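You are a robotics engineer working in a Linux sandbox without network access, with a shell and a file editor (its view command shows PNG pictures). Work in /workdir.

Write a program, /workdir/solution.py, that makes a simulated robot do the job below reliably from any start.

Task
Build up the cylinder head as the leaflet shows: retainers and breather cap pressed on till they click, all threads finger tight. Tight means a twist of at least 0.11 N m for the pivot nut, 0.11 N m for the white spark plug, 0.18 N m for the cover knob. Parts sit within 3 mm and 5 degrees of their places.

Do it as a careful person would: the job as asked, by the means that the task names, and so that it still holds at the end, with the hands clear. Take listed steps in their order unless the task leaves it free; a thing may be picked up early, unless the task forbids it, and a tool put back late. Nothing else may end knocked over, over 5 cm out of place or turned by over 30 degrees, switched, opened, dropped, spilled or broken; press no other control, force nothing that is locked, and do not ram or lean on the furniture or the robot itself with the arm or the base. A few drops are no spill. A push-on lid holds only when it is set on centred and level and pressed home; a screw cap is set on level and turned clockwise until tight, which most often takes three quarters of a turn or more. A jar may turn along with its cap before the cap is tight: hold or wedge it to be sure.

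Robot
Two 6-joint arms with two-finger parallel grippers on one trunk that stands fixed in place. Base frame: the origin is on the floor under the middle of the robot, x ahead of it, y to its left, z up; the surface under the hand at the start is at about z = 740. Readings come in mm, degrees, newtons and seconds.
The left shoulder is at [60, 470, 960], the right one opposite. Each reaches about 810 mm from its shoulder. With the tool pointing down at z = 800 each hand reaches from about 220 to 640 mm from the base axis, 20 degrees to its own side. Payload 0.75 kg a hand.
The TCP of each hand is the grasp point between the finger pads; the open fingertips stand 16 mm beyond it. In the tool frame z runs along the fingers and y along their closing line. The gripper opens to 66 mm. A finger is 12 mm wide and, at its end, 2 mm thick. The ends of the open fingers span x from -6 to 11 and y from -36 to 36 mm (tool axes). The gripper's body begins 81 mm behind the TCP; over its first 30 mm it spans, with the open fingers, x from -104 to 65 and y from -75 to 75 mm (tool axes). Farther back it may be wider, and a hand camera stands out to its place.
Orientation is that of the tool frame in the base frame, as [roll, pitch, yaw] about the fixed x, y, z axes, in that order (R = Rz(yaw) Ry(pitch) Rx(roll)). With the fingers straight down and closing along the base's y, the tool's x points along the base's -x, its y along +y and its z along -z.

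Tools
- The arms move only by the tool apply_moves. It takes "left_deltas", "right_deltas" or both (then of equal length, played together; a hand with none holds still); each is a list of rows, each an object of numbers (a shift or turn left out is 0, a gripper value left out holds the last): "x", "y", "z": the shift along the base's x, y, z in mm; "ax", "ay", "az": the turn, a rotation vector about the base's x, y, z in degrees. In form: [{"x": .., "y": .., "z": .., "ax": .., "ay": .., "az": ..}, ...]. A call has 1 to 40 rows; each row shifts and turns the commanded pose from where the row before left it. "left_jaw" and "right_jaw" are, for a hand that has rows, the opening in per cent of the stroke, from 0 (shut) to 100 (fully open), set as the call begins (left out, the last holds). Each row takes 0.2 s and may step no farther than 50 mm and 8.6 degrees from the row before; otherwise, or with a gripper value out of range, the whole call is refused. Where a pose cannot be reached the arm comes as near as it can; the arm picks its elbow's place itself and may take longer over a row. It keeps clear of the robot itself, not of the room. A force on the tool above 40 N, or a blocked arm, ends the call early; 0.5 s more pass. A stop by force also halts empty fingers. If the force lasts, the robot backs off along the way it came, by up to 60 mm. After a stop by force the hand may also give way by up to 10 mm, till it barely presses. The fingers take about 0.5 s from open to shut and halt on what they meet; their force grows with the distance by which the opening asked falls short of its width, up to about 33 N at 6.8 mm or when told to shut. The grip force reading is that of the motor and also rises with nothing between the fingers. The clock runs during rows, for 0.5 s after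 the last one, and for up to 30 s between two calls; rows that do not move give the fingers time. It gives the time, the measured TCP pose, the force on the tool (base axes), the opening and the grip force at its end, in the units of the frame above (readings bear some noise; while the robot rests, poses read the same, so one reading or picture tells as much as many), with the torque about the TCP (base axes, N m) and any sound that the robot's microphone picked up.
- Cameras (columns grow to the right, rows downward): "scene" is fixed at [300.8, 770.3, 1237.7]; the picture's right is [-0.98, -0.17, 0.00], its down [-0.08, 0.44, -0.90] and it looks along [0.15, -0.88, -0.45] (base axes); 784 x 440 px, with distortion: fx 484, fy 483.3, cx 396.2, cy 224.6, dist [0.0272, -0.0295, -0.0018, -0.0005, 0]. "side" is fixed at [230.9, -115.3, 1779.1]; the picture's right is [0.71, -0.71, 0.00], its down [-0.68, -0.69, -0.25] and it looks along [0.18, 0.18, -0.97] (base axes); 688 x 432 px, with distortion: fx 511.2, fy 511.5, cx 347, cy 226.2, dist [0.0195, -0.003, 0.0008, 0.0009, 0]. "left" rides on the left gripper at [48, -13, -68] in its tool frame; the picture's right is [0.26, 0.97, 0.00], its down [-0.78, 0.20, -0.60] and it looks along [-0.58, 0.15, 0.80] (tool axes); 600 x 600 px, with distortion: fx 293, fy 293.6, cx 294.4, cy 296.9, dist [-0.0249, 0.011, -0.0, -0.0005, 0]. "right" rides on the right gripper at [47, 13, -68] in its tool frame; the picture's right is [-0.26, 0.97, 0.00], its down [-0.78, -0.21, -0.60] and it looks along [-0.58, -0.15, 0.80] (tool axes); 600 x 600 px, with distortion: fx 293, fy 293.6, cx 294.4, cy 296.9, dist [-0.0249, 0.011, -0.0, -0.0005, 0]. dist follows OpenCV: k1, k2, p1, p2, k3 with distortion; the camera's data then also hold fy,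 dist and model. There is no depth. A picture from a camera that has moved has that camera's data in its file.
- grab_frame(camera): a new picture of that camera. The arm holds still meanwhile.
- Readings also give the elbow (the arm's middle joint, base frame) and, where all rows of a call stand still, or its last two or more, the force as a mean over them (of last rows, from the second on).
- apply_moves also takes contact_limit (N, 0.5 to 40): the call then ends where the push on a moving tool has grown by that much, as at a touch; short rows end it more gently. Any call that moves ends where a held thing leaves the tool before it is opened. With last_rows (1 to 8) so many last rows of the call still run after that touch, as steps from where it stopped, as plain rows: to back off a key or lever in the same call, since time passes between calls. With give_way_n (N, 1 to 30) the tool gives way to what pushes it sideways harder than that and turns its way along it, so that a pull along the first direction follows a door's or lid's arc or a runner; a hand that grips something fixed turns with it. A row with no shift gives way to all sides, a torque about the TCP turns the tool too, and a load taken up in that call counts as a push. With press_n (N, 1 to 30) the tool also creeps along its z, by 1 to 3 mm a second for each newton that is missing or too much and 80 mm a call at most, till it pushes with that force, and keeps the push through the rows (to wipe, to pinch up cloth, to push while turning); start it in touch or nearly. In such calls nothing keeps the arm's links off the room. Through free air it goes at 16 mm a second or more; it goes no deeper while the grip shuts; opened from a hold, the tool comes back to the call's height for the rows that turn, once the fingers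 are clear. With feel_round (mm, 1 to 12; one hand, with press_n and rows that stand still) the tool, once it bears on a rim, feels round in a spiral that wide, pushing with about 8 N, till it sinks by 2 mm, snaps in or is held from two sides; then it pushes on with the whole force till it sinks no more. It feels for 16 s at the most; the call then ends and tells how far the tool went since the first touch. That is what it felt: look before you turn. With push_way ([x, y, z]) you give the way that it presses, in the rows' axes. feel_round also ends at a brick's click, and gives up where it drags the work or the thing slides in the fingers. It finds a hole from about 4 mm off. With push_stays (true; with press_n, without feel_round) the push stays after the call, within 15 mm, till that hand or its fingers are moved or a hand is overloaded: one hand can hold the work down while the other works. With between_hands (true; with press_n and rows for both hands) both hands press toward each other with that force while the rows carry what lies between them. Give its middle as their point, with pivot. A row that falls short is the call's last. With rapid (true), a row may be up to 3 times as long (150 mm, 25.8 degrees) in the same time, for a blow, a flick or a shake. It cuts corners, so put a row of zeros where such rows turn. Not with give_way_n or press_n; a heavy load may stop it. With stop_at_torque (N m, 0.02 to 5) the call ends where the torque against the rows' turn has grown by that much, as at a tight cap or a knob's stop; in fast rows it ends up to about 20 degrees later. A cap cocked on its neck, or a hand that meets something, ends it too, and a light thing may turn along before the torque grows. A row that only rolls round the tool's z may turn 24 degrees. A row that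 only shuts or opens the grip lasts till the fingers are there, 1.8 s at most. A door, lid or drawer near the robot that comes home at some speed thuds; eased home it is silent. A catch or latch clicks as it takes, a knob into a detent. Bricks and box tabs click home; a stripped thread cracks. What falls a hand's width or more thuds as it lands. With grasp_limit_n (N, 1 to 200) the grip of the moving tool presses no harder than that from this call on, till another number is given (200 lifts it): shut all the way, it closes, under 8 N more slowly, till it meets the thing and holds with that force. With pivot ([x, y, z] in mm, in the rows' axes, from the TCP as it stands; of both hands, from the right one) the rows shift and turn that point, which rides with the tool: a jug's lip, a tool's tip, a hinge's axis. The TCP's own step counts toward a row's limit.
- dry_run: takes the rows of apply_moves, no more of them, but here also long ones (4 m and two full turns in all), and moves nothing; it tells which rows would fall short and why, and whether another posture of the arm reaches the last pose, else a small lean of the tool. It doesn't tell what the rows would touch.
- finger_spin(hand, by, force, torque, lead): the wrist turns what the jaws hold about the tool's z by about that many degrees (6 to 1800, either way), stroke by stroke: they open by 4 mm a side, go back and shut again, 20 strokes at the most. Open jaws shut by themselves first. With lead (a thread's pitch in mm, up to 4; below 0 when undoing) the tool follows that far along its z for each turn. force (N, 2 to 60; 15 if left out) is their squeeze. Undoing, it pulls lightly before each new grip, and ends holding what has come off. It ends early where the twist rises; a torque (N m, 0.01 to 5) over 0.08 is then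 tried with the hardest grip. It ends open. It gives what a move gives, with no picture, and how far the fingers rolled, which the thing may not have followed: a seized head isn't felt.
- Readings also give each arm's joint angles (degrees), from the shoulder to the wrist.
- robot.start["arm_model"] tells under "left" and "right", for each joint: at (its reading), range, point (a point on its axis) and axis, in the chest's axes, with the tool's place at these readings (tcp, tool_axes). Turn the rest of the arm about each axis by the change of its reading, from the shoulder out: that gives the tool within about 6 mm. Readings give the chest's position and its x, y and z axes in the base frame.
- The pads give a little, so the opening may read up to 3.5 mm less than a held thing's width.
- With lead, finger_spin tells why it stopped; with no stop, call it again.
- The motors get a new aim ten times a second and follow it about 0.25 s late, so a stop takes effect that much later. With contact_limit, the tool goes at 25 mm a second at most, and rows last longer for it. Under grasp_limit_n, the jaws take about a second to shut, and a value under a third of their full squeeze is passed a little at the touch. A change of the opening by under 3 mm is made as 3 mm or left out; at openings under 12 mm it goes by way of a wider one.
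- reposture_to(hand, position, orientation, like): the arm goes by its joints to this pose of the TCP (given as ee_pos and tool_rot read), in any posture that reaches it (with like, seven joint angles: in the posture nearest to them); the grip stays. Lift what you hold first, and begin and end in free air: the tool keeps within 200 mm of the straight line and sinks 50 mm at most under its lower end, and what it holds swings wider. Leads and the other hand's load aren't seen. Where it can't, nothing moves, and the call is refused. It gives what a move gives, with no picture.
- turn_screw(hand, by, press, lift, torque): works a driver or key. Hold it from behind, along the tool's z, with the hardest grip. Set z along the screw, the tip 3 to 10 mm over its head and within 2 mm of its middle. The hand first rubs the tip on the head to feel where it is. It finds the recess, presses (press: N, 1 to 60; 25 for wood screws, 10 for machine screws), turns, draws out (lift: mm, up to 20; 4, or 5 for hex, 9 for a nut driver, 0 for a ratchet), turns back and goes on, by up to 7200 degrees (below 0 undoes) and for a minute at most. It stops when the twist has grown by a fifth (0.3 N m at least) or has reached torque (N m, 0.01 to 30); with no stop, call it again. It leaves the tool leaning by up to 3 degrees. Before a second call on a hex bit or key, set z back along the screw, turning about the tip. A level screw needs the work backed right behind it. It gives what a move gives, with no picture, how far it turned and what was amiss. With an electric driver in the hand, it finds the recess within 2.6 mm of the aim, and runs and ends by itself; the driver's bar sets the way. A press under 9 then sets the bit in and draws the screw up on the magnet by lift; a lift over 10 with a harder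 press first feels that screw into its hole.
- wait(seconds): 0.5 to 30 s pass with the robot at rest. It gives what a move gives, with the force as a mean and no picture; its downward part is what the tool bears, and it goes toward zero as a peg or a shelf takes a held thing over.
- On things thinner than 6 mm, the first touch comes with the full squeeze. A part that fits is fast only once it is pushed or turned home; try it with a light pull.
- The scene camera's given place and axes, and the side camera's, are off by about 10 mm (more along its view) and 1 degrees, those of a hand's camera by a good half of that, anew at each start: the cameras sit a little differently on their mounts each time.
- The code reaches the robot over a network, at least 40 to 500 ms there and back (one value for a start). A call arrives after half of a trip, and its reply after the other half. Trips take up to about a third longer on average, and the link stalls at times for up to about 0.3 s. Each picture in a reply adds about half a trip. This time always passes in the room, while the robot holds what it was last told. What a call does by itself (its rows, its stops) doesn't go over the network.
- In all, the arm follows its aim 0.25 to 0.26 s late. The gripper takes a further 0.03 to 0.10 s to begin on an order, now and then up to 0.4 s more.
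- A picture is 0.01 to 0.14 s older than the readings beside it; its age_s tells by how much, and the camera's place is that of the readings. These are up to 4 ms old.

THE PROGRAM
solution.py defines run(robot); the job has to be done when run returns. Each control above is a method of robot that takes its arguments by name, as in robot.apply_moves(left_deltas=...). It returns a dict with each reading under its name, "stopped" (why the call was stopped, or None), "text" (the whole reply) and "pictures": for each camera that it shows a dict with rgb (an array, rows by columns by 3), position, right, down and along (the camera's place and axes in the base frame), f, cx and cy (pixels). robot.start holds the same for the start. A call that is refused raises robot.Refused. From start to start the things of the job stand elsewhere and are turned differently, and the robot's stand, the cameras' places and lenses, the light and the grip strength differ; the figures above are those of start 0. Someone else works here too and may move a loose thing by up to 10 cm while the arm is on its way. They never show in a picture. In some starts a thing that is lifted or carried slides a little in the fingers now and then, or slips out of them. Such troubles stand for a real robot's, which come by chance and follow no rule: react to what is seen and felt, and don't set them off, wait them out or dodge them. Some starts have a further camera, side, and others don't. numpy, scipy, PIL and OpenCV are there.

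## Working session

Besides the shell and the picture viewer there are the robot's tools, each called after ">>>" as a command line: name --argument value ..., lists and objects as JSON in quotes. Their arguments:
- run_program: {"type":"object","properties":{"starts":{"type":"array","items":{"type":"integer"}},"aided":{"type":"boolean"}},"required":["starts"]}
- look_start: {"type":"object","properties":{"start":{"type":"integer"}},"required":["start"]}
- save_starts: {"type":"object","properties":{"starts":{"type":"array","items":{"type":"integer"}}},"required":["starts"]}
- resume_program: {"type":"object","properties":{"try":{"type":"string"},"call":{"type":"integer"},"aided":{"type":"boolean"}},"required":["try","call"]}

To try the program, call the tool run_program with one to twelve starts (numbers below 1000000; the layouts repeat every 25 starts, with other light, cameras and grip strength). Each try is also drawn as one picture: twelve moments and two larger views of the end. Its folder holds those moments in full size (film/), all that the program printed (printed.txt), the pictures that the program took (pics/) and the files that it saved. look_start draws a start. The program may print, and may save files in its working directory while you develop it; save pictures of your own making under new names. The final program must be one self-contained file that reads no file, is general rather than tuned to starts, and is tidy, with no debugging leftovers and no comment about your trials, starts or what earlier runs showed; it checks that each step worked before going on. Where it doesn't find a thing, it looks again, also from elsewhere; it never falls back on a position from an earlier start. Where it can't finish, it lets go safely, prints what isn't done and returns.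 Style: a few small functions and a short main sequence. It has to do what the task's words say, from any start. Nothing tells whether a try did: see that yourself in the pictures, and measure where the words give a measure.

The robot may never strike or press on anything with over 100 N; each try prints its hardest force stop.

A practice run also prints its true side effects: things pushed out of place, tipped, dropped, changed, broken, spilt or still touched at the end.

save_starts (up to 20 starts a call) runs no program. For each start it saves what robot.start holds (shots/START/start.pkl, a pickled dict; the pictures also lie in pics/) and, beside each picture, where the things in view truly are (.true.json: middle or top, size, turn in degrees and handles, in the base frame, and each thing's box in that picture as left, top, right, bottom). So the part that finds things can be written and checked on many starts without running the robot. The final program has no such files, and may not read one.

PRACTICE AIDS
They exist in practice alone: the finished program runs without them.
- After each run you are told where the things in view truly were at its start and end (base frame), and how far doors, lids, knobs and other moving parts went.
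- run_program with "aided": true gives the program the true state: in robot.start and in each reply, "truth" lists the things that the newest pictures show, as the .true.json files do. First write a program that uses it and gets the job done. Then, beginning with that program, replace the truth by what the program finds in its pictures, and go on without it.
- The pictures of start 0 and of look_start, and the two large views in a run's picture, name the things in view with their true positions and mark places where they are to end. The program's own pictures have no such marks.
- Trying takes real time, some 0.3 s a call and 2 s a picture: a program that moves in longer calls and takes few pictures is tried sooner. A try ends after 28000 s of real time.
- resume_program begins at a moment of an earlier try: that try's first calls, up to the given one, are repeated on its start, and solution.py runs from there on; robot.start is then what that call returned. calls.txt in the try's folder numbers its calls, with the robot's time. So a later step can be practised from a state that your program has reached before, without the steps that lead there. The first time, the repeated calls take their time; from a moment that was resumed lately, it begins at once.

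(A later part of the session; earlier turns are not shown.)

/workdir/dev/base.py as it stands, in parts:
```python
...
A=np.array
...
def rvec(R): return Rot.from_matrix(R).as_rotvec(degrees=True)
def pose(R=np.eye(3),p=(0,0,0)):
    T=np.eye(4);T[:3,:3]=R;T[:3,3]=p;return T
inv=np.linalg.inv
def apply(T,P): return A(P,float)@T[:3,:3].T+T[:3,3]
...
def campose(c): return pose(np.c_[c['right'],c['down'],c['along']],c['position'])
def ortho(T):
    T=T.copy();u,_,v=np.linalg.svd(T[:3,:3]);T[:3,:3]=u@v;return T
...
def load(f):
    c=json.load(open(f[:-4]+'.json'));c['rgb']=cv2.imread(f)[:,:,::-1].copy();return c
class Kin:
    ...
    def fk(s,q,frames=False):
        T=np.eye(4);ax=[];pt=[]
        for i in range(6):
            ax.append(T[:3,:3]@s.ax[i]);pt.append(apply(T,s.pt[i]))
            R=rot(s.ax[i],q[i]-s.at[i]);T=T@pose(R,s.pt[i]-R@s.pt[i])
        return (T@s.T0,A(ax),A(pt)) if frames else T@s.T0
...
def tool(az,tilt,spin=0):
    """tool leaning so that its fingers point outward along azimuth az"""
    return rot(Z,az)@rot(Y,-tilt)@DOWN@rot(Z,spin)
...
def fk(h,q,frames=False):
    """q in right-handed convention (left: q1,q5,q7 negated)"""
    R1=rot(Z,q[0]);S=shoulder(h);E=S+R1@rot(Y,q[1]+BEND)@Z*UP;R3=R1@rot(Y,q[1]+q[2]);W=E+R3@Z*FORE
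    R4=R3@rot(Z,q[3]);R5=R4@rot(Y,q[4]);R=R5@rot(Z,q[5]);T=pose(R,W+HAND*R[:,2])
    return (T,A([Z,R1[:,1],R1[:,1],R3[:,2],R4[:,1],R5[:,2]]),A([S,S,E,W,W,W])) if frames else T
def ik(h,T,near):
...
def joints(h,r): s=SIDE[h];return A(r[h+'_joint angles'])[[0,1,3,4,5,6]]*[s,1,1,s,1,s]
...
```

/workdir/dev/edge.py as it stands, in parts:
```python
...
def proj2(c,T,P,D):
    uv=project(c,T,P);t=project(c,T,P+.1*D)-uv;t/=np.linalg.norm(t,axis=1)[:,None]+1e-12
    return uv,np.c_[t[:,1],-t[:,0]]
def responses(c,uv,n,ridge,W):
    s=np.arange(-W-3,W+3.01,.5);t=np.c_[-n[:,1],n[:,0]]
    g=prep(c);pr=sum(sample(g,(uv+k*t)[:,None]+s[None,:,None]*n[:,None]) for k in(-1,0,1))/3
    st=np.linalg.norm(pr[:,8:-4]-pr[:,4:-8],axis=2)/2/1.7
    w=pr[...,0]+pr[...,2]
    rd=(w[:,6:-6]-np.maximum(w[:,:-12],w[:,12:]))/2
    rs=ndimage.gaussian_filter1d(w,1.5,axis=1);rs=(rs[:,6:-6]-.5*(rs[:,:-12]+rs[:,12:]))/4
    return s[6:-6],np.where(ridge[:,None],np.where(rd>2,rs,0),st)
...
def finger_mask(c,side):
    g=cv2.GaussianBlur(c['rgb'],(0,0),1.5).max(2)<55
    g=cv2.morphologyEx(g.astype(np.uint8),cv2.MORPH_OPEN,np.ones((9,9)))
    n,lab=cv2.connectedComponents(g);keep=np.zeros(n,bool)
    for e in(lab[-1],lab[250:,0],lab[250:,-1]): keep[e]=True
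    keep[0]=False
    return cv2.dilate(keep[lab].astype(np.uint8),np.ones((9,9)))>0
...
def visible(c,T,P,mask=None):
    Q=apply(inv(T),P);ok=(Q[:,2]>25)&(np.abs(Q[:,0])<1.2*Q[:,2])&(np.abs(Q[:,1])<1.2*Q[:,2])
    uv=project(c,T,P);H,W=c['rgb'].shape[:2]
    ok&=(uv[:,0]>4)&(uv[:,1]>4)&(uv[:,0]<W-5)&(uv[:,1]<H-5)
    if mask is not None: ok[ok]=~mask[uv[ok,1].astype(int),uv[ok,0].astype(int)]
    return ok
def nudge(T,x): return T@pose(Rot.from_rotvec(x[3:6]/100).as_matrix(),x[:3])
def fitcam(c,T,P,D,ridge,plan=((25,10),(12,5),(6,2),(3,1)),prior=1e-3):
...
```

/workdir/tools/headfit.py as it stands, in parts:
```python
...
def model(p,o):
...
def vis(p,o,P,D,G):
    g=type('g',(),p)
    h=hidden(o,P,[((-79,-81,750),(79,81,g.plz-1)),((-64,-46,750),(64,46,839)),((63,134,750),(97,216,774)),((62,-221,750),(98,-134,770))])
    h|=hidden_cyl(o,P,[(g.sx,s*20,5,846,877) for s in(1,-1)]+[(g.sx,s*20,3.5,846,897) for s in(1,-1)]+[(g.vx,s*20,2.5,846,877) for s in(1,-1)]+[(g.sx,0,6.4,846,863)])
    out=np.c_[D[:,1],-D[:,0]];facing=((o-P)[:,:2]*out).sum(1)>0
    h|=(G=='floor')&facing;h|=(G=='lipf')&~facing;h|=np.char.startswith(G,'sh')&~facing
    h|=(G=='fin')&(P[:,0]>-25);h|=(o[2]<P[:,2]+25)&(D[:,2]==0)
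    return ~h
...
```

View /workdir/v/a.png

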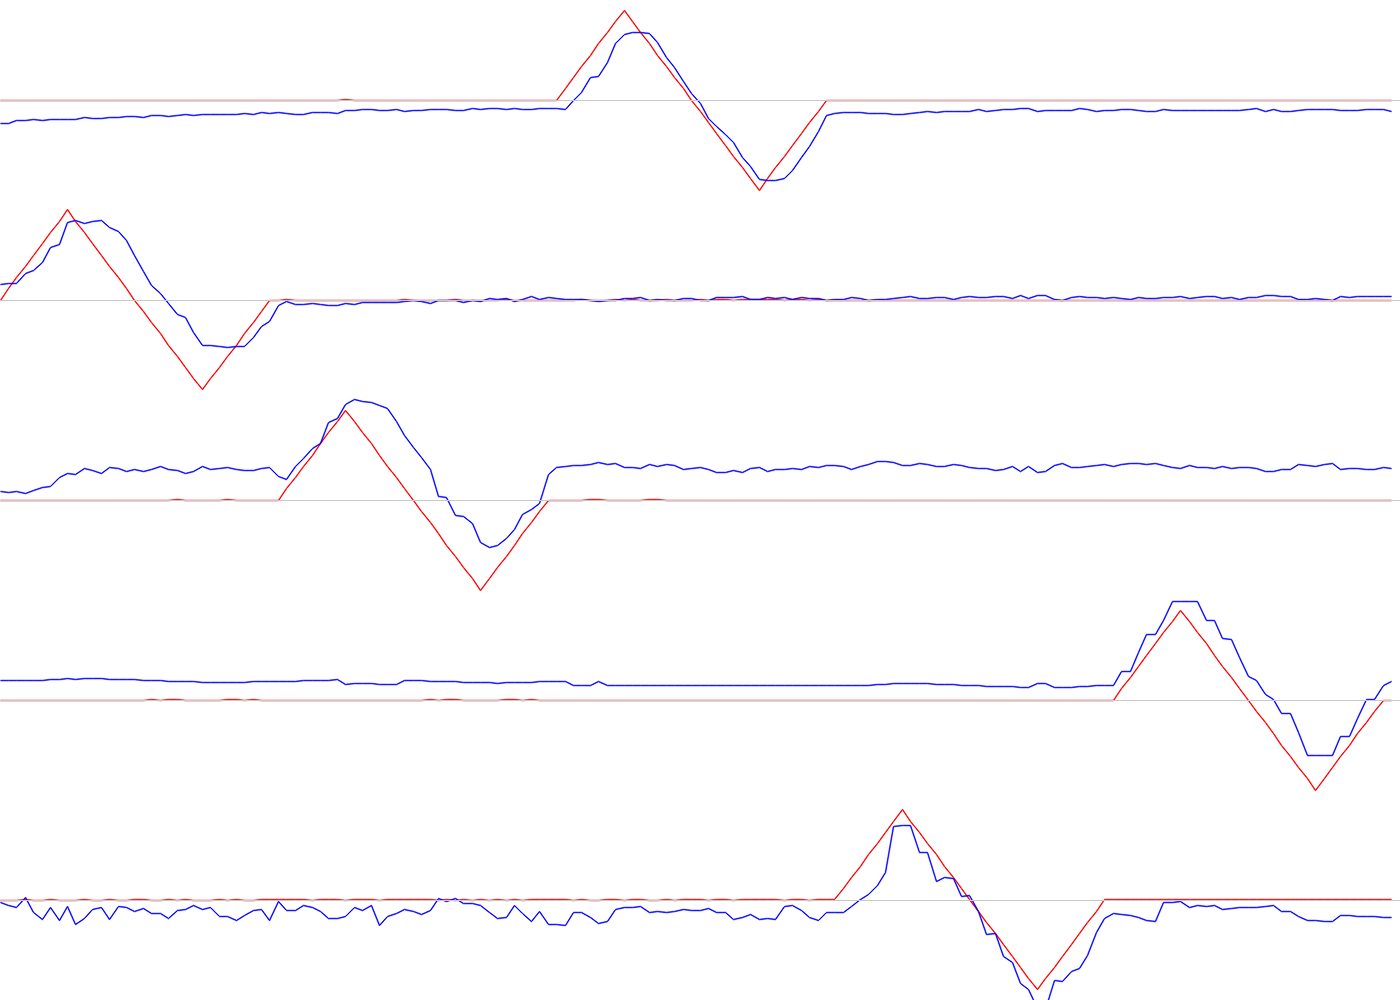

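```bash
cd /workdir
cat > tools/track.py <<'E'
import sys,os,glob; sys.path.insert(0,'/workdir/tools')
from headfit import model,vis
from edge import *
par=pickle.load(open('v/head2.pkl','rb'))[0]
M=pickle.load(open('v/mount.pkl','rb'))
def shiftsearch(c,T,P,D,R,W=30):
    uv,n=proj2(c,T,P,D);s,r=responses(c,uv,n,R,int(W*1.5)+2);r=np.minimum(r,12);r=ndimage.gaussian_filter1d(ndimage.maximum_filter1d(r,5,axis=1),3,axis=1);r-=r.mean(1,keepdims=True)
    g=np.arange(-W,W+1,1.5);d=np.stack(np.meshgrid(g,g),-1).reshape(-1,2)
    i=np.round((d@n.T-s[0])*2).astype(int);sc=r[np.arange(len(r)),i].sum(1);du=d[sc.argmax()]
    dist=np.median(apply(inv(T),P)[:,2])
    return nudge(T,A([-du[0]*dist/c['f'],-du[1]*dist/c['f'],0,0,0,0]))
def track(c,T,W=30):
    m=finger_mask(c,0)
    for k in range(2):
        P,D,R,G=model(par,T[:3,3]);ok=visible(c,T,P,m)&vis(par,T[:3,3],P,D,G)&(G!='lipo')&(G!='lipf')
        if ok.sum()<30: return T,0,0
        P,D,R=P[ok],D[ok],R[ok]
        if k==0:
            T=shiftsearch(c,T,P,D,R,W);T,q=fitcam(c,T,P,D,R,((16,7),(10,4),(6,2)),prior=3e-2)
        else: T,q=fitcam(c,T,P,D,R,((5,1.5),(3,.8)),prior=1e-2)
    return T,q,ok.sum()
if __name__=='__main__':
    from scipy.optimize import least_squares
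    out={}
    for d in sorted(glob.glob('runs/005_*')):
        L=pickle.load(open(d+'/log.pkl','rb'));H=pickle.load(open(d+'/info.pkl','rb'))[0];G=[e for e in L if e['name']=='grab_frame']
        fs=[f for f in sorted(glob.glob(d+'/pics/*.png')) if '000_' not in f];assert len(fs)==len(G)
        for h in('left','right'):
            D=[]
            for f,e in zip(fs,G):
                if h not in f[-10:]: continue
                c=load(f);Tc=ortho(campose(c));T,q,n=track(c,pose(p=-H)@Tc)
                D.append(dict(f=f,T=pose(p=H)@T,Tc=Tc,q=ik(h,Tc@inv(M[h]),joints(h,e['last'])),good=q,n=n,gap=e['last'][h+'_finger_gap'],H=H))
            out[d,h]=D
    pickle.dump(out,open('v/calib.pkl','wb'))
E
cat > tools/armfit2.py <<'E'
import sys,glob; sys.path.insert(0,'/workdir/dev')
from edge import *
from scipy.optimize import least_squares
out=pickle.load(open('v/calib.pkl','rb'));M=pickle.load(open('v/mount.pkl','rb'));X_={}
for (d,h),D in out.items():
    D=[e for e in D if e['good']>.72 and e['n']>100]
    def res(x):
        o=[]
        for e in D:
            Tt=fk(h,e['q']+x[6:12])@nudge(M[h],x[:6]);o.append(np.r_[(e['T']-Tt)[:3,3],3*rvec(e['T'][:3,:3]@Tt[:3,:3].T)])
        return np.r_[np.ravel(o),.1*x[:3],.5*x[3:6],.3*x[6:]]
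    s=least_squares(res,np.zeros(12),loss='soft_l1');r=s.fun[:-12].reshape(-1,6);X_[d,h]=s.x
    print(d[9:],h[0],len(D),'/',len(out[d,h]),'mount',s.x[:6].round(1),'dq',s.x[6:].round(1),'rms',np.sqrt((r**2).mean(0)).round(1),'max',np.abs(r).max().round(1))
pickle.dump(X_,open('v/handeye.pkl','wb'))
E
time python3 tools/track.py; python3 tools/armfit2.py
```

```text
start1 l 8 / 9 mount [2.1 5.  3.2 0.2 1.  1.1] dq [-0.7  0.3 -0.4  1.7  0.5  1.4] rms [0.3 0.5 0.3 0.3 0.2 0.1] max 1.2
start1 r 14 / 14 mount [-2.8 -0.5  0.8 -0.2 -2.1 -0.4] dq [ 0.5  0.1 -0.1 -1.4  0.3  3.7] rms [0.6 1.  0.6 0.5 0.4 0.2] max 2.0
start13 l 14 / 14 mount [  0.5  -2.2 -12.5  -0.9   0.7   0.1] dq [-0.8  0.5 -0.7  2.4  0.7 -1.6] rms [0.6 0.5 0.6 0.4 0.3 0.2] max 1.4
start13 r 12 / 12 mount [-3.6 -1.  -2.8 -0.9 -0.6 -0.5] dq [ 0.4 -0.2  0.1 -0.7 -0.4 -0.4] rms [0.5 1.  0.6 0.4 0.3 0.3] max 2.0
start21 l 9 / 11 mount [-1.   4.  -1.4 -0.3 -0.7  0.2] dq [-0.  -0.4  0.6 -0.7 -1.   4.5] rms [0.5 0.3 0.6 0.2 0.3 0.1] max 1.2
start21 r 14 / 14 mount [-5.1  2.4  1.7 -1.  -0.5 -0.1] dq [ 1.1 -0.1  0.2 -2.  -0.8  0.6] rms [0.9 1.3 1.  0.5 0.5 0.2] max 2.7
start3 l 12 / 14 mount [-1.9 -0.7  8.7 -0.6 -0.1  0. ] dq [-0.6 -0.4  0.6  0.3 -1.6  0.2] rms [0.7 0.9 0.7 0.7 0.5 0.3] max 1.8
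start3 r 10 / 11 mount [ 2.7 -1.9 -2.5 -1.5 -0.1  0.2] dq [ 1.4 -0.3  0.1 -2.8 -0.7  1.6] rms [0.9 1.2 0.8 0.5 0.5 0.2] max 2.5
real	0m13.372s
user	0m24.631s
sys	0m0.362s
/workdir/tools/armfit2.py:13: RuntimeWarning: Mean of empty slice.
  print(d[9:],h[0],len(D),'/',len(out[d,h]),'mount',s.x[:6].round(1),'dq',s.x[6:].round(1),'rms',np.sqrt((r**2).mean(0)).round(1),'max',np.abs(r).max().round(1))
numpy/_core/_methods.py:136: RuntimeWarning: invalid value encountered in divide
  ret = um.true_divide(
Traceback (most recent call last):
  File "/workdir/tools/armfit2.py", line 13, in <module>
    print(d[9:],h[0],len(D),'/',len(out[d,h]),'mount',s.x[:6].round(1),'dq',s.x[6:].round(1),'rms',np.sqrt((r**2).mean(0)).round(1),'max',np.abs(r).max().round(1))
                                                                                                                                          ~~~~~~~~~~~~~^^
ValueError: zero-size array to reduction operation maximum which has no identity
```

```bash
cd /workdir; ls; ls dev tools v runs; wc -l dev/* tools/*
```

```text
dev
pics
runs
shots
solution.py
start0
tools
v
dev:
__pycache__
base.py
edge.py

runs:
003_start0
004_start11
005_start1
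005_start13
005_start21
005_start3
005_start30
005_start7
006_start11
007_start11

tools:
armfit.py
armfit2.py
fing0.py
headfit.py
headfit2.py
lay.py
matfit.py
mont.py
sfm.py
steps.py
t1.py
track.py
tri.py

v:
Ts.pkl
a.png
b.png
calib.pkl
head.pkl
head2.pkl
mount.pkl
      0 dev/__pycache__
     92 dev/base.py
    119 dev/edge.py
     25 tools/armfit.py
     14 tools/armfit2.py
     23 tools/fing0.py
     48 tools/headfit.py
     13 tools/headfit2.py
      9 tools/lay.py
     24 tools/matfit.py
     16 tools/mont.py
     18 tools/sfm.py
     12 tools/steps.py
     21 tools/t1.py
     35 tools/track.py
     24 tools/tri.py
    493 totalwc: dev/__pycache__: Is a directory
```

```bash
cd /workdir; cat dev/base.py; cat dev/edge.py
```

```text
import numpy as np, json, pickle, cv2, time
from scipy.spatial.transform import Rotation as Rot
A=np.array
def unit(v): v=A(v,float); return v/np.linalg.norm(v)
def rot(axis,deg): return Rot.from_rotvec(unit(axis)*np.radians(deg)).as_matrix()
def rpy(a): return Rot.from_euler('xyz',a,degrees=True).as_matrix()
def rvec(R): return Rot.from_matrix(R).as_rotvec(degrees=True)
def pose(R=np.eye(3),p=(0,0,0)):
    T=np.eye(4);T[:3,:3]=R;T[:3,3]=p;return T
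inv=np.linalg.inv
def apply(T,P): return A(P,float)@T[:3,:3].T+T[:3,3]
X,Y,Z=np.eye(3)
DOWN=np.diag([-1.,1,-1])
def campose(c): return pose(np.c_[c['right'],c['down'],c['along']],c['position'])
def ortho(T):
    T=T.copy();u,_,v=np.linalg.svd(T[:3,:3]);T[:3,:3]=u@v;return T
def K(c): return A([[c['f'],0,c['cx']],[0,c.get('fy',c['f']),c['cy']],[0,0,1.]])
def project(c,Tc,P):
    Q=apply(inv(Tc),np.atleast_2d(P));x=Q[:,0]/Q[:,2];y=Q[:,1]/Q[:,2];k1,k2,p1,p2,k3=c['dist'];r=x*x+y*y;g=1+r*(k1+r*(k2+r*k3))
    return np.c_[c['f']*(x*g+2*p1*x*y+p2*(r+2*x*x))+c['cx'],c['fy']*(y*g+p1*(r+2*y*y)+2*p2*x*y)+c['cy']]
def rays(c,Tc,uv):
    n=cv2.undistortPoints(A(uv,float).reshape(-1,1,2),K(c),A(c['dist'],float)).reshape(-1,2)
    d=np.c_[n,np.ones(len(n))]@Tc[:3,:3].T
    return d/np.linalg.norm(d,axis=1)[:,None]
def onplane(c,Tc,uv,z):
    d=rays(c,Tc,uv);return Tc[:3,3]+d*((z-Tc[2,3])/d[:,2])[:,None]
def triang(os,ds):
    M=np.zeros((3,3));b=np.zeros(3)
    for o,d in zip(os,ds): P=np.eye(3)-np.outer(d,d);M+=P;b+=P@o
    return np.linalg.solve(M,b)
def load(f):
    c=json.load(open(f[:-4]+'.json'));c['rgb']=cv2.imread(f)[:,:,::-1].copy();return c
class Kin:
    def __init__(s,m,chest=(0,0,960)):
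        s.use=[0,1,3,4,5,6];s.at=A(m['at'])[s.use];s.pt=A(m['point'])[s.use]+chest
        s.ax=A([unit(m['axis'][i]) for i in s.use]);s.rng=A(m['range'])[s.use]
        s.T0=ortho(pose(A(m['tool_axes']).T,A(m['tcp'])+chest));s.sh=s.pt[1]
    def fk(s,q,frames=False):
        T=np.eye(4);ax=[];pt=[]
        for i in range(6):
            ax.append(T[:3,:3]@s.ax[i]);pt.append(apply(T,s.pt[i]))
            R=rot(s.ax[i],q[i]-s.at[i]);T=T@pose(R,s.pt[i]-R@s.pt[i])
        return (T@s.T0,A(ax),A(pt)) if frames else T@s.T0
    def wrist_dist(s,T): return np.linalg.norm(T[:3,3]-200*T[:3,2]-s.sh)
class Bot:
    def __init__(s,robot):
        s.r=robot;st=robot.start;s.last=st;s.log=[];s.n=0
        s.cmd={h:s.read(h) for h in('left','right')}
        m=st.get('arm_model') or pickle.load(open('/workdir/shots/0/start.pkl','rb'))['arm_model']
        s.kin={h:Kin(m[h]) for h in('left','right')}
    def read(s,h): return pose(rpy(s.last[h+'_tool_rot']),s.last[h+'_ee_pos'])
    def call(s,name,**k):
        t=time.time();r=getattr(s.r,name)(**k);s.n+=1
        if 'left_ee_pos' in r: s.last=r
        s.log.append(dict(n=s.n,name=name,args=k,real=time.time()-t,cmd={h:s.cmd[h].copy() for h in s.cmd},reply={a:b for a,b in r.items() if a!='pictures'},last={a:b for a,b in s.last.items() if a not in('pictures','truth')}))
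        return r
    def save(s): pickle.dump(s.log,open('log.pkl','wb'))
    def go(s,h,T,step=35,turn=7,still=0,**k):
        if s.kin[h].wrist_dist(T)>600: print('SKIP unreachable',h,T[:3,3],s.kin[h].wrist_dist(T));return None
        d=T[:3,3]-s.cmd[h][:3,3];rv=rvec(T[:3,:3]@s.cmd[h][:3,:3].T)
        n=int(max(1,np.ceil(np.linalg.norm(d)/step),np.ceil(np.linalg.norm(rv)/turn)))
        rows=[dict(zip(('x','y','z','ax','ay','az'),map(float,np.r_[d,rv]/n)))]*n+[{}]*still
        s.cmd[h]=T.copy()
        r=s.call('apply_moves',**{h+'_deltas':rows},**k)
        if r['stopped'] or 'out of reach' in r['text']:
            print('STOP',r['stopped'],[l for l in r['text'].split('\n') if 'reach' in l]);s.cmd[h]=s.read(h)
        return r
    def grab(s,cam): return s.call('grab_frame',camera=cam)['pictures'][cam]
def tool(az,tilt,spin=0):
    """tool leaning so that its fingers point outward along azimuth az"""
    return rot(Z,az)@rot(Y,-tilt)@DOWN@rot(Z,spin)
SIDE={'left':-1,'right':1}
UP=np.hypot(59.6,300);BEND=np.degrees(np.arctan2(59.6,300));FORE=300.;HAND=199.7
def shoulder(h): return A([60,-470.*SIDE[h],960])
def fk(h,q,frames=False):
    """q in right-handed convention (left: q1,q5,q7 negated)"""
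    R1=rot(Z,q[0]);S=shoulder(h);E=S+R1@rot(Y,q[1]+BEND)@Z*UP;R3=R1@rot(Y,q[1]+q[2]);W=E+R3@Z*FORE
    R4=R3@rot(Z,q[3]);R5=R4@rot(Y,q[4]);R=R5@rot(Z,q[5]);T=pose(R,W+HAND*R[:,2])
    return (T,A([Z,R1[:,1],R1[:,1],R3[:,2],R4[:,1],R5[:,2]]),A([S,S,E,W,W,W])) if frames else T
def ik(h,T,near):
    w=T[:3,3]-HAND*T[:3,2]-shoulder(h);L=np.linalg.norm(w)
    if L>UP+FORE: return None
    q1=np.degrees(np.arctan2(w[1],w[0]));e=np.degrees(np.arccos((L*L-UP*UP-FORE*FORE)/(2*UP*FORE)))
    q2=np.degrees(np.arctan2(np.hypot(w[0],w[1]),w[2])-np.arctan2(FORE*np.sin(np.radians(e)),UP+FORE*np.cos(np.radians(e))))-BEND;q3=e+BEND
    M=(rot(Z,q1)@rot(Y,q2+q3)).T@T[:3,:3];best=None
    for s in(1,-1):
        q=A([q1,q2,q3,*np.degrees([np.arctan2(s*M[1,2],s*M[0,2]),s*np.arccos(np.clip(M[2,2],-1,1)),np.arctan2(s*M[2,1],-s*M[2,0])])])
        if best is None or abs(q[3]-near[3])+abs(q[4]-near[4])<abs(best[3]-near[3])+abs(best[4]-near[4]): best=q
    return best
def joints(h,r): s=SIDE[h];return A(r[h+'_joint angles'])[[0,1,3,4,5,6]]*[s,1,1,s,1,s]
def readpose(h,r): return pose(rpy(r[h+'_tool_rot']),r[h+'_ee_pos'])
np.set_printoptions(suppress=True,linewidth=200,precision=2)
from base import *
from scipy import ndimage
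def rrect(cx,cy,z,sx,sy,r,step=4.):
    """points and tangents, counter-clockwise"""
    P=[];D=[];a,b=sx/2-r,sy/2-r
    for k,(ux,uy) in enumerate(((1,1),(-1,1),(-1,-1),(1,-1))):
        n=max(1,round(r*np.pi/2/step)) if r>0 else 0
        t=(k+(np.arange(n)+.5)/max(n,1))*np.pi/2
        P.append(np.c_[ux*a+r*np.cos(t),uy*b+r*np.sin(t)]);D.append(np.c_[-np.sin(t),np.cos(t)])
        t=(k+1)*np.pi/2;d=A([-np.sin(t),np.cos(t)]);L=2*(a if k%2==0 else b);n=round(L/step)
        s=(np.arange(n)+.5)/max(n,1)*L
        P.append(A([ux*a+r*np.cos(t),uy*b+r*np.sin(t)])+s[:,None]*d);D.append(np.tile(d,(n,1)))
    P=np.vstack(P)+[cx,cy];D=np.vstack(D)
    return np.c_[P,np.full(len(P),z)],np.c_[D,np.zeros(len(D))]
def circle(cx,cy,z,r,n=24):
    t=(np.arange(n)+.5)*2*np.pi/n
    return np.c_[cx+r*np.cos(t),cy+r*np.sin(t),np.full(n,z)],np.c_[-np.sin(t),np.cos(t),np.zeros(n)]
def prep(c):
    if 'g' not in c:
        im=cv2.GaussianBlur(c['rgb'].astype(np.float32),(0,0),0.7)
        c['g']=np.sqrt(im+4)*16
    return c['g']
def sample(im,uv):
    uv=uv.astype(np.float32);return cv2.remap(im,uv[...,0],uv[...,1],cv2.INTER_LINEAR,borderMode=cv2.BORDER_REPLICATE)
def proj2(c,T,P,D):
    uv=project(c,T,P);t=project(c,T,P+.1*D)-uv;t/=np.linalg.norm(t,axis=1)[:,None]+1e-12
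    return uv,np.c_[t[:,1],-t[:,0]]
def responses(c,uv,n,ridge,W):
    s=np.arange(-W-3,W+3.01,.5);t=np.c_[-n[:,1],n[:,0]]
    g=prep(c);pr=sum(sample(g,(uv+k*t)[:,None]+s[None,:,None]*n[:,None]) for k in(-1,0,1))/3
    st=np.linalg.norm(pr[:,8:-4]-pr[:,4:-8],axis=2)/2/1.7
    w=pr[...,0]+pr[...,2]
    rd=(w[:,6:-6]-np.maximum(w[:,:-12],w[:,12:]))/2
    rs=ndimage.gaussian_filter1d(w,1.5,axis=1);rs=(rs[:,6:-6]-.5*(rs[:,:-12]+rs[:,12:]))/4
    return s[6:-6],np.where(ridge[:,None],np.where(rd>2,rs,0),st)
def peaks(s,r,thr=3.,k=4):
    m=(r[:,1:-1]>r[:,:-2])&(r[:,1:-1]>=r[:,2:])&(r[:,1:-1]>thr)
    v=np.where(m,r[:,1:-1],0);i=np.argsort(-v,axis=1)[:,:k];rows=np.arange(len(r))[:,None]
    a,b,c=r[rows,i],r[rows,i+1],r[rows,i+2]
    off=np.clip((a-c)/(2*np.minimum(a-2*b+c,-1e-6)),-.5,.5)
    return s[i+1]+.5*off,v[rows,i]
def finger_mask(c,side):
    g=cv2.GaussianBlur(c['rgb'],(0,0),1.5).max(2)<55
    g=cv2.morphologyEx(g.astype(np.uint8),cv2.MORPH_OPEN,np.ones((9,9)))
    n,lab=cv2.connectedComponents(g);keep=np.zeros(n,bool)
    for e in(lab[-1],lab[250:,0],lab[250:,-1]): keep[e]=True
    keep[0]=False
    return cv2.dilate(keep[lab].astype(np.uint8),np.ones((9,9)))>0
def hidden(o,P,boxes):
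    h=np.zeros(len(P),bool);d=P-o;d=np.where(np.abs(d)<1e-9,1e-9,d)
    for lo,hi in boxes:
        a=(A(lo)-o)/d;b=(A(hi)-o)/d;t0=np.minimum(a,b).max(1);t1=np.maximum(a,b).min(1)
        h|=(t0<t1)&(t0<.995)&(t1>0)
    return h
def visible(c,T,P,mask=None):
    Q=apply(inv(T),P);ok=(Q[:,2]>25)&(np.abs(Q[:,0])<1.2*Q[:,2])&(np.abs(Q[:,1])<1.2*Q[:,2])
    uv=project(c,T,P);H,W=c['rgb'].shape[:2]
    ok&=(uv[:,0]>4)&(uv[:,1]>4)&(uv[:,0]<W-5)&(uv[:,1]<H-5)
    if mask is not None: ok[ok]=~mask[uv[ok,1].astype(int),uv[ok,0].astype(int)]
    return ok
def nudge(T,x): return T@pose(Rot.from_rotvec(x[3:6]/100).as_matrix(),x[:3])
def fitcam(c,T,P,D,ridge,plan=((25,10),(12,5),(6,2),(3,1)),prior=1e-3):
    T0=T.copy();acc=np.zeros(6)
    for W,sig in plan:
        uv,n=proj2(c,T,P,D);s,r=responses(c,uv,n,ridge,W);off,v=peaks(s,r)
        J=np.stack([((project(c,nudge(T,1e-3*e),P)-uv)*n).sum(1)/1e-3 for e in np.eye(6)],1)
        x=np.zeros(6);v=np.minimum(v,15)/15
        for it in range(10):
            e=off-(J@x)[:,None];w=v*np.exp(-.5*(e/sig)**2);w=w/(w.sum(1,keepdims=True)+.1)
            H=(J*w.sum(1)[:,None]).T@J/sig**2+prior*np.eye(6)
            x=x+np.linalg.solve(H,J.T@(w*e).sum(1)/sig**2-prior*(x+acc))
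        T=nudge(T,x);acc+=x
    return T,(w.sum(1)>.4).mean()
def draw(c,T,P,col=(255,0,255),im=None,sc=2):
    if im is None: im=cv2.resize(c['rgb'][:,:,::-1],None,fx=sc,fy=sc,interpolation=cv2.INTER_CUBIC)
    for u,v in project(c,T,P[visible(c,T,P)]): cv2.circle(im,(int(((u+.5)*sc-.5)*16),int(((v+.5)*sc-.5)*16)),14,col,-1,cv2.LINE_AA,4)
    return im
def sil(o,cx,cy,r,z0,z1,n):
    d=A([o[0]-cx,o[1]-cy]);L=max(np.linalg.norm(d),r*1.01);d=d/L;k=r/L;t=A([-d[1],d[0]])*np.sqrt(1-k*k)
    z=z0+(np.arange(n)+.5)/n*(z1-z0)
    P=np.vstack([np.c_[np.tile(A([cx,cy])+r*(k*d+s*t),(n,1)),z] for s in(1,-1)])
    return P,np.repeat([[0,0,1.],[0,0,-1.]],n,0)
def hidden_cyl(o,P,cyls):
    h=np.zeros(len(P),bool);d=P-o;a=d[:,0]**2+d[:,1]**2+1e-9;dz=np.where(np.abs(d[:,2])<1e-9,1e-9,d[:,2])
    for cx,cy,r,z0,z1 in cyls:
        e=o[:2]-[cx,cy];b=d[:,:2]@e;disc=b*b-a*(e@e-r*r);s=np.sqrt(np.maximum(disc,0))
        u,v=(z0-o[2])/dz,(z1-o[2])/dz
        t0=np.maximum((-b-s)/a,np.minimum(u,v));t1=np.minimum((-b+s)/a,np.maximum(u,v))
        h|=(disc>0)&(t0<t1)&(t0<.995)&(t1>0)
    return h
def rr(cx,cy,z,sx,sy,r,ref,step=4.):
    """rounded rectangle sampled like the reference sizes, so the point count stays"""
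    P,D=rrect(0,0,z,*ref,step);c0=np.clip(P[:,:2],-(A(ref[:2])/2-ref[2]),A(ref[:2])/2-ref[2]);n=P[:,:2]-c0
    n=n/ref[2] if ref[2]>0 else n
    P[:,:2]=c0*(A([sx,sy])/2-r)/(A(ref[:2])/2-ref[2])+n*r+[cx,cy];return P,D
def joint(C,Ts,Ms,par,model,vis,free,plan,pw=.05,camprior=1e-2,fixcam=False):
    par=dict(par)
    for W,sig in plan:
        blocks=[]
        for c,T,m in zip(C,Ts,Ms):
            P,D,R,G=model(par,T[:3,3]);ok=visible(c,T,P,m)&vis(par,T[:3,3],P,D,G)
            if ok.sum()<5: blocks.append(None);continue
            P,D,R=P[ok],D[ok],R[ok];uv,n=proj2(c,T,P,D);s,r=responses(c,uv,n,R,W);off,v=peaks(s,r)
            J=np.stack([((project(c,nudge(T,1e-3*e),P)-uv)*n).sum(1)/1e-3 for e in np.eye(6)],1)
            Jp=np.stack([((project(c,T,model({**par,k:par[k]+1e-3},T[:3,3])[0][ok])-uv)*n).sum(1)/1e-3 for k in free],1)
            blocks.append((J*(0 if fixcam else 1),Jp,off,np.minimum(v,15)/15,G[ok]))
        N=len(free);x=np.zeros(N+6*len(C))
        for it in range(8):
            H=np.diag(np.r_[np.full(N,pw),np.full(6*len(C),camprior)]);g=-H@x;st={}
            for i,b in enumerate(blocks):
                if b is None: continue
                J=np.c_[b[1],b[0]];ix=np.r_[np.arange(N),N+6*i+np.arange(6)]
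                e=b[2]-(J@x[ix])[:,None];w=b[3]*np.exp(-.5*(e/sig)**2);w=w/(w.sum(1,keepdims=True)+.1)
                H[np.ix_(ix,ix)]+=(J*w.sum(1)[:,None]).T@J/sig**2;g[ix]+=J.T@(w*e).sum(1)/sig**2
                for k in np.unique(b[4]): q=b[4]==k;st[k]=st.get(k,0)+A([q.sum(),(w[q].sum(1)>.4).sum(),(w*e*e)[q].sum(),w[q].sum()])
            x+=np.linalg.solve(H,g)
        for k,d in zip(free,x): par[k]+=d
        Ts=[nudge(T,x[N+6*i:N+6*i+6]) for i,T in enumerate(Ts)]
    return par,Ts,{k:(int(v[0]),round(v[1]/v[0],2),round(float(np.sqrt(v[2]/(v[3]+1e-9))),2)) for k,v in st.items()}
```

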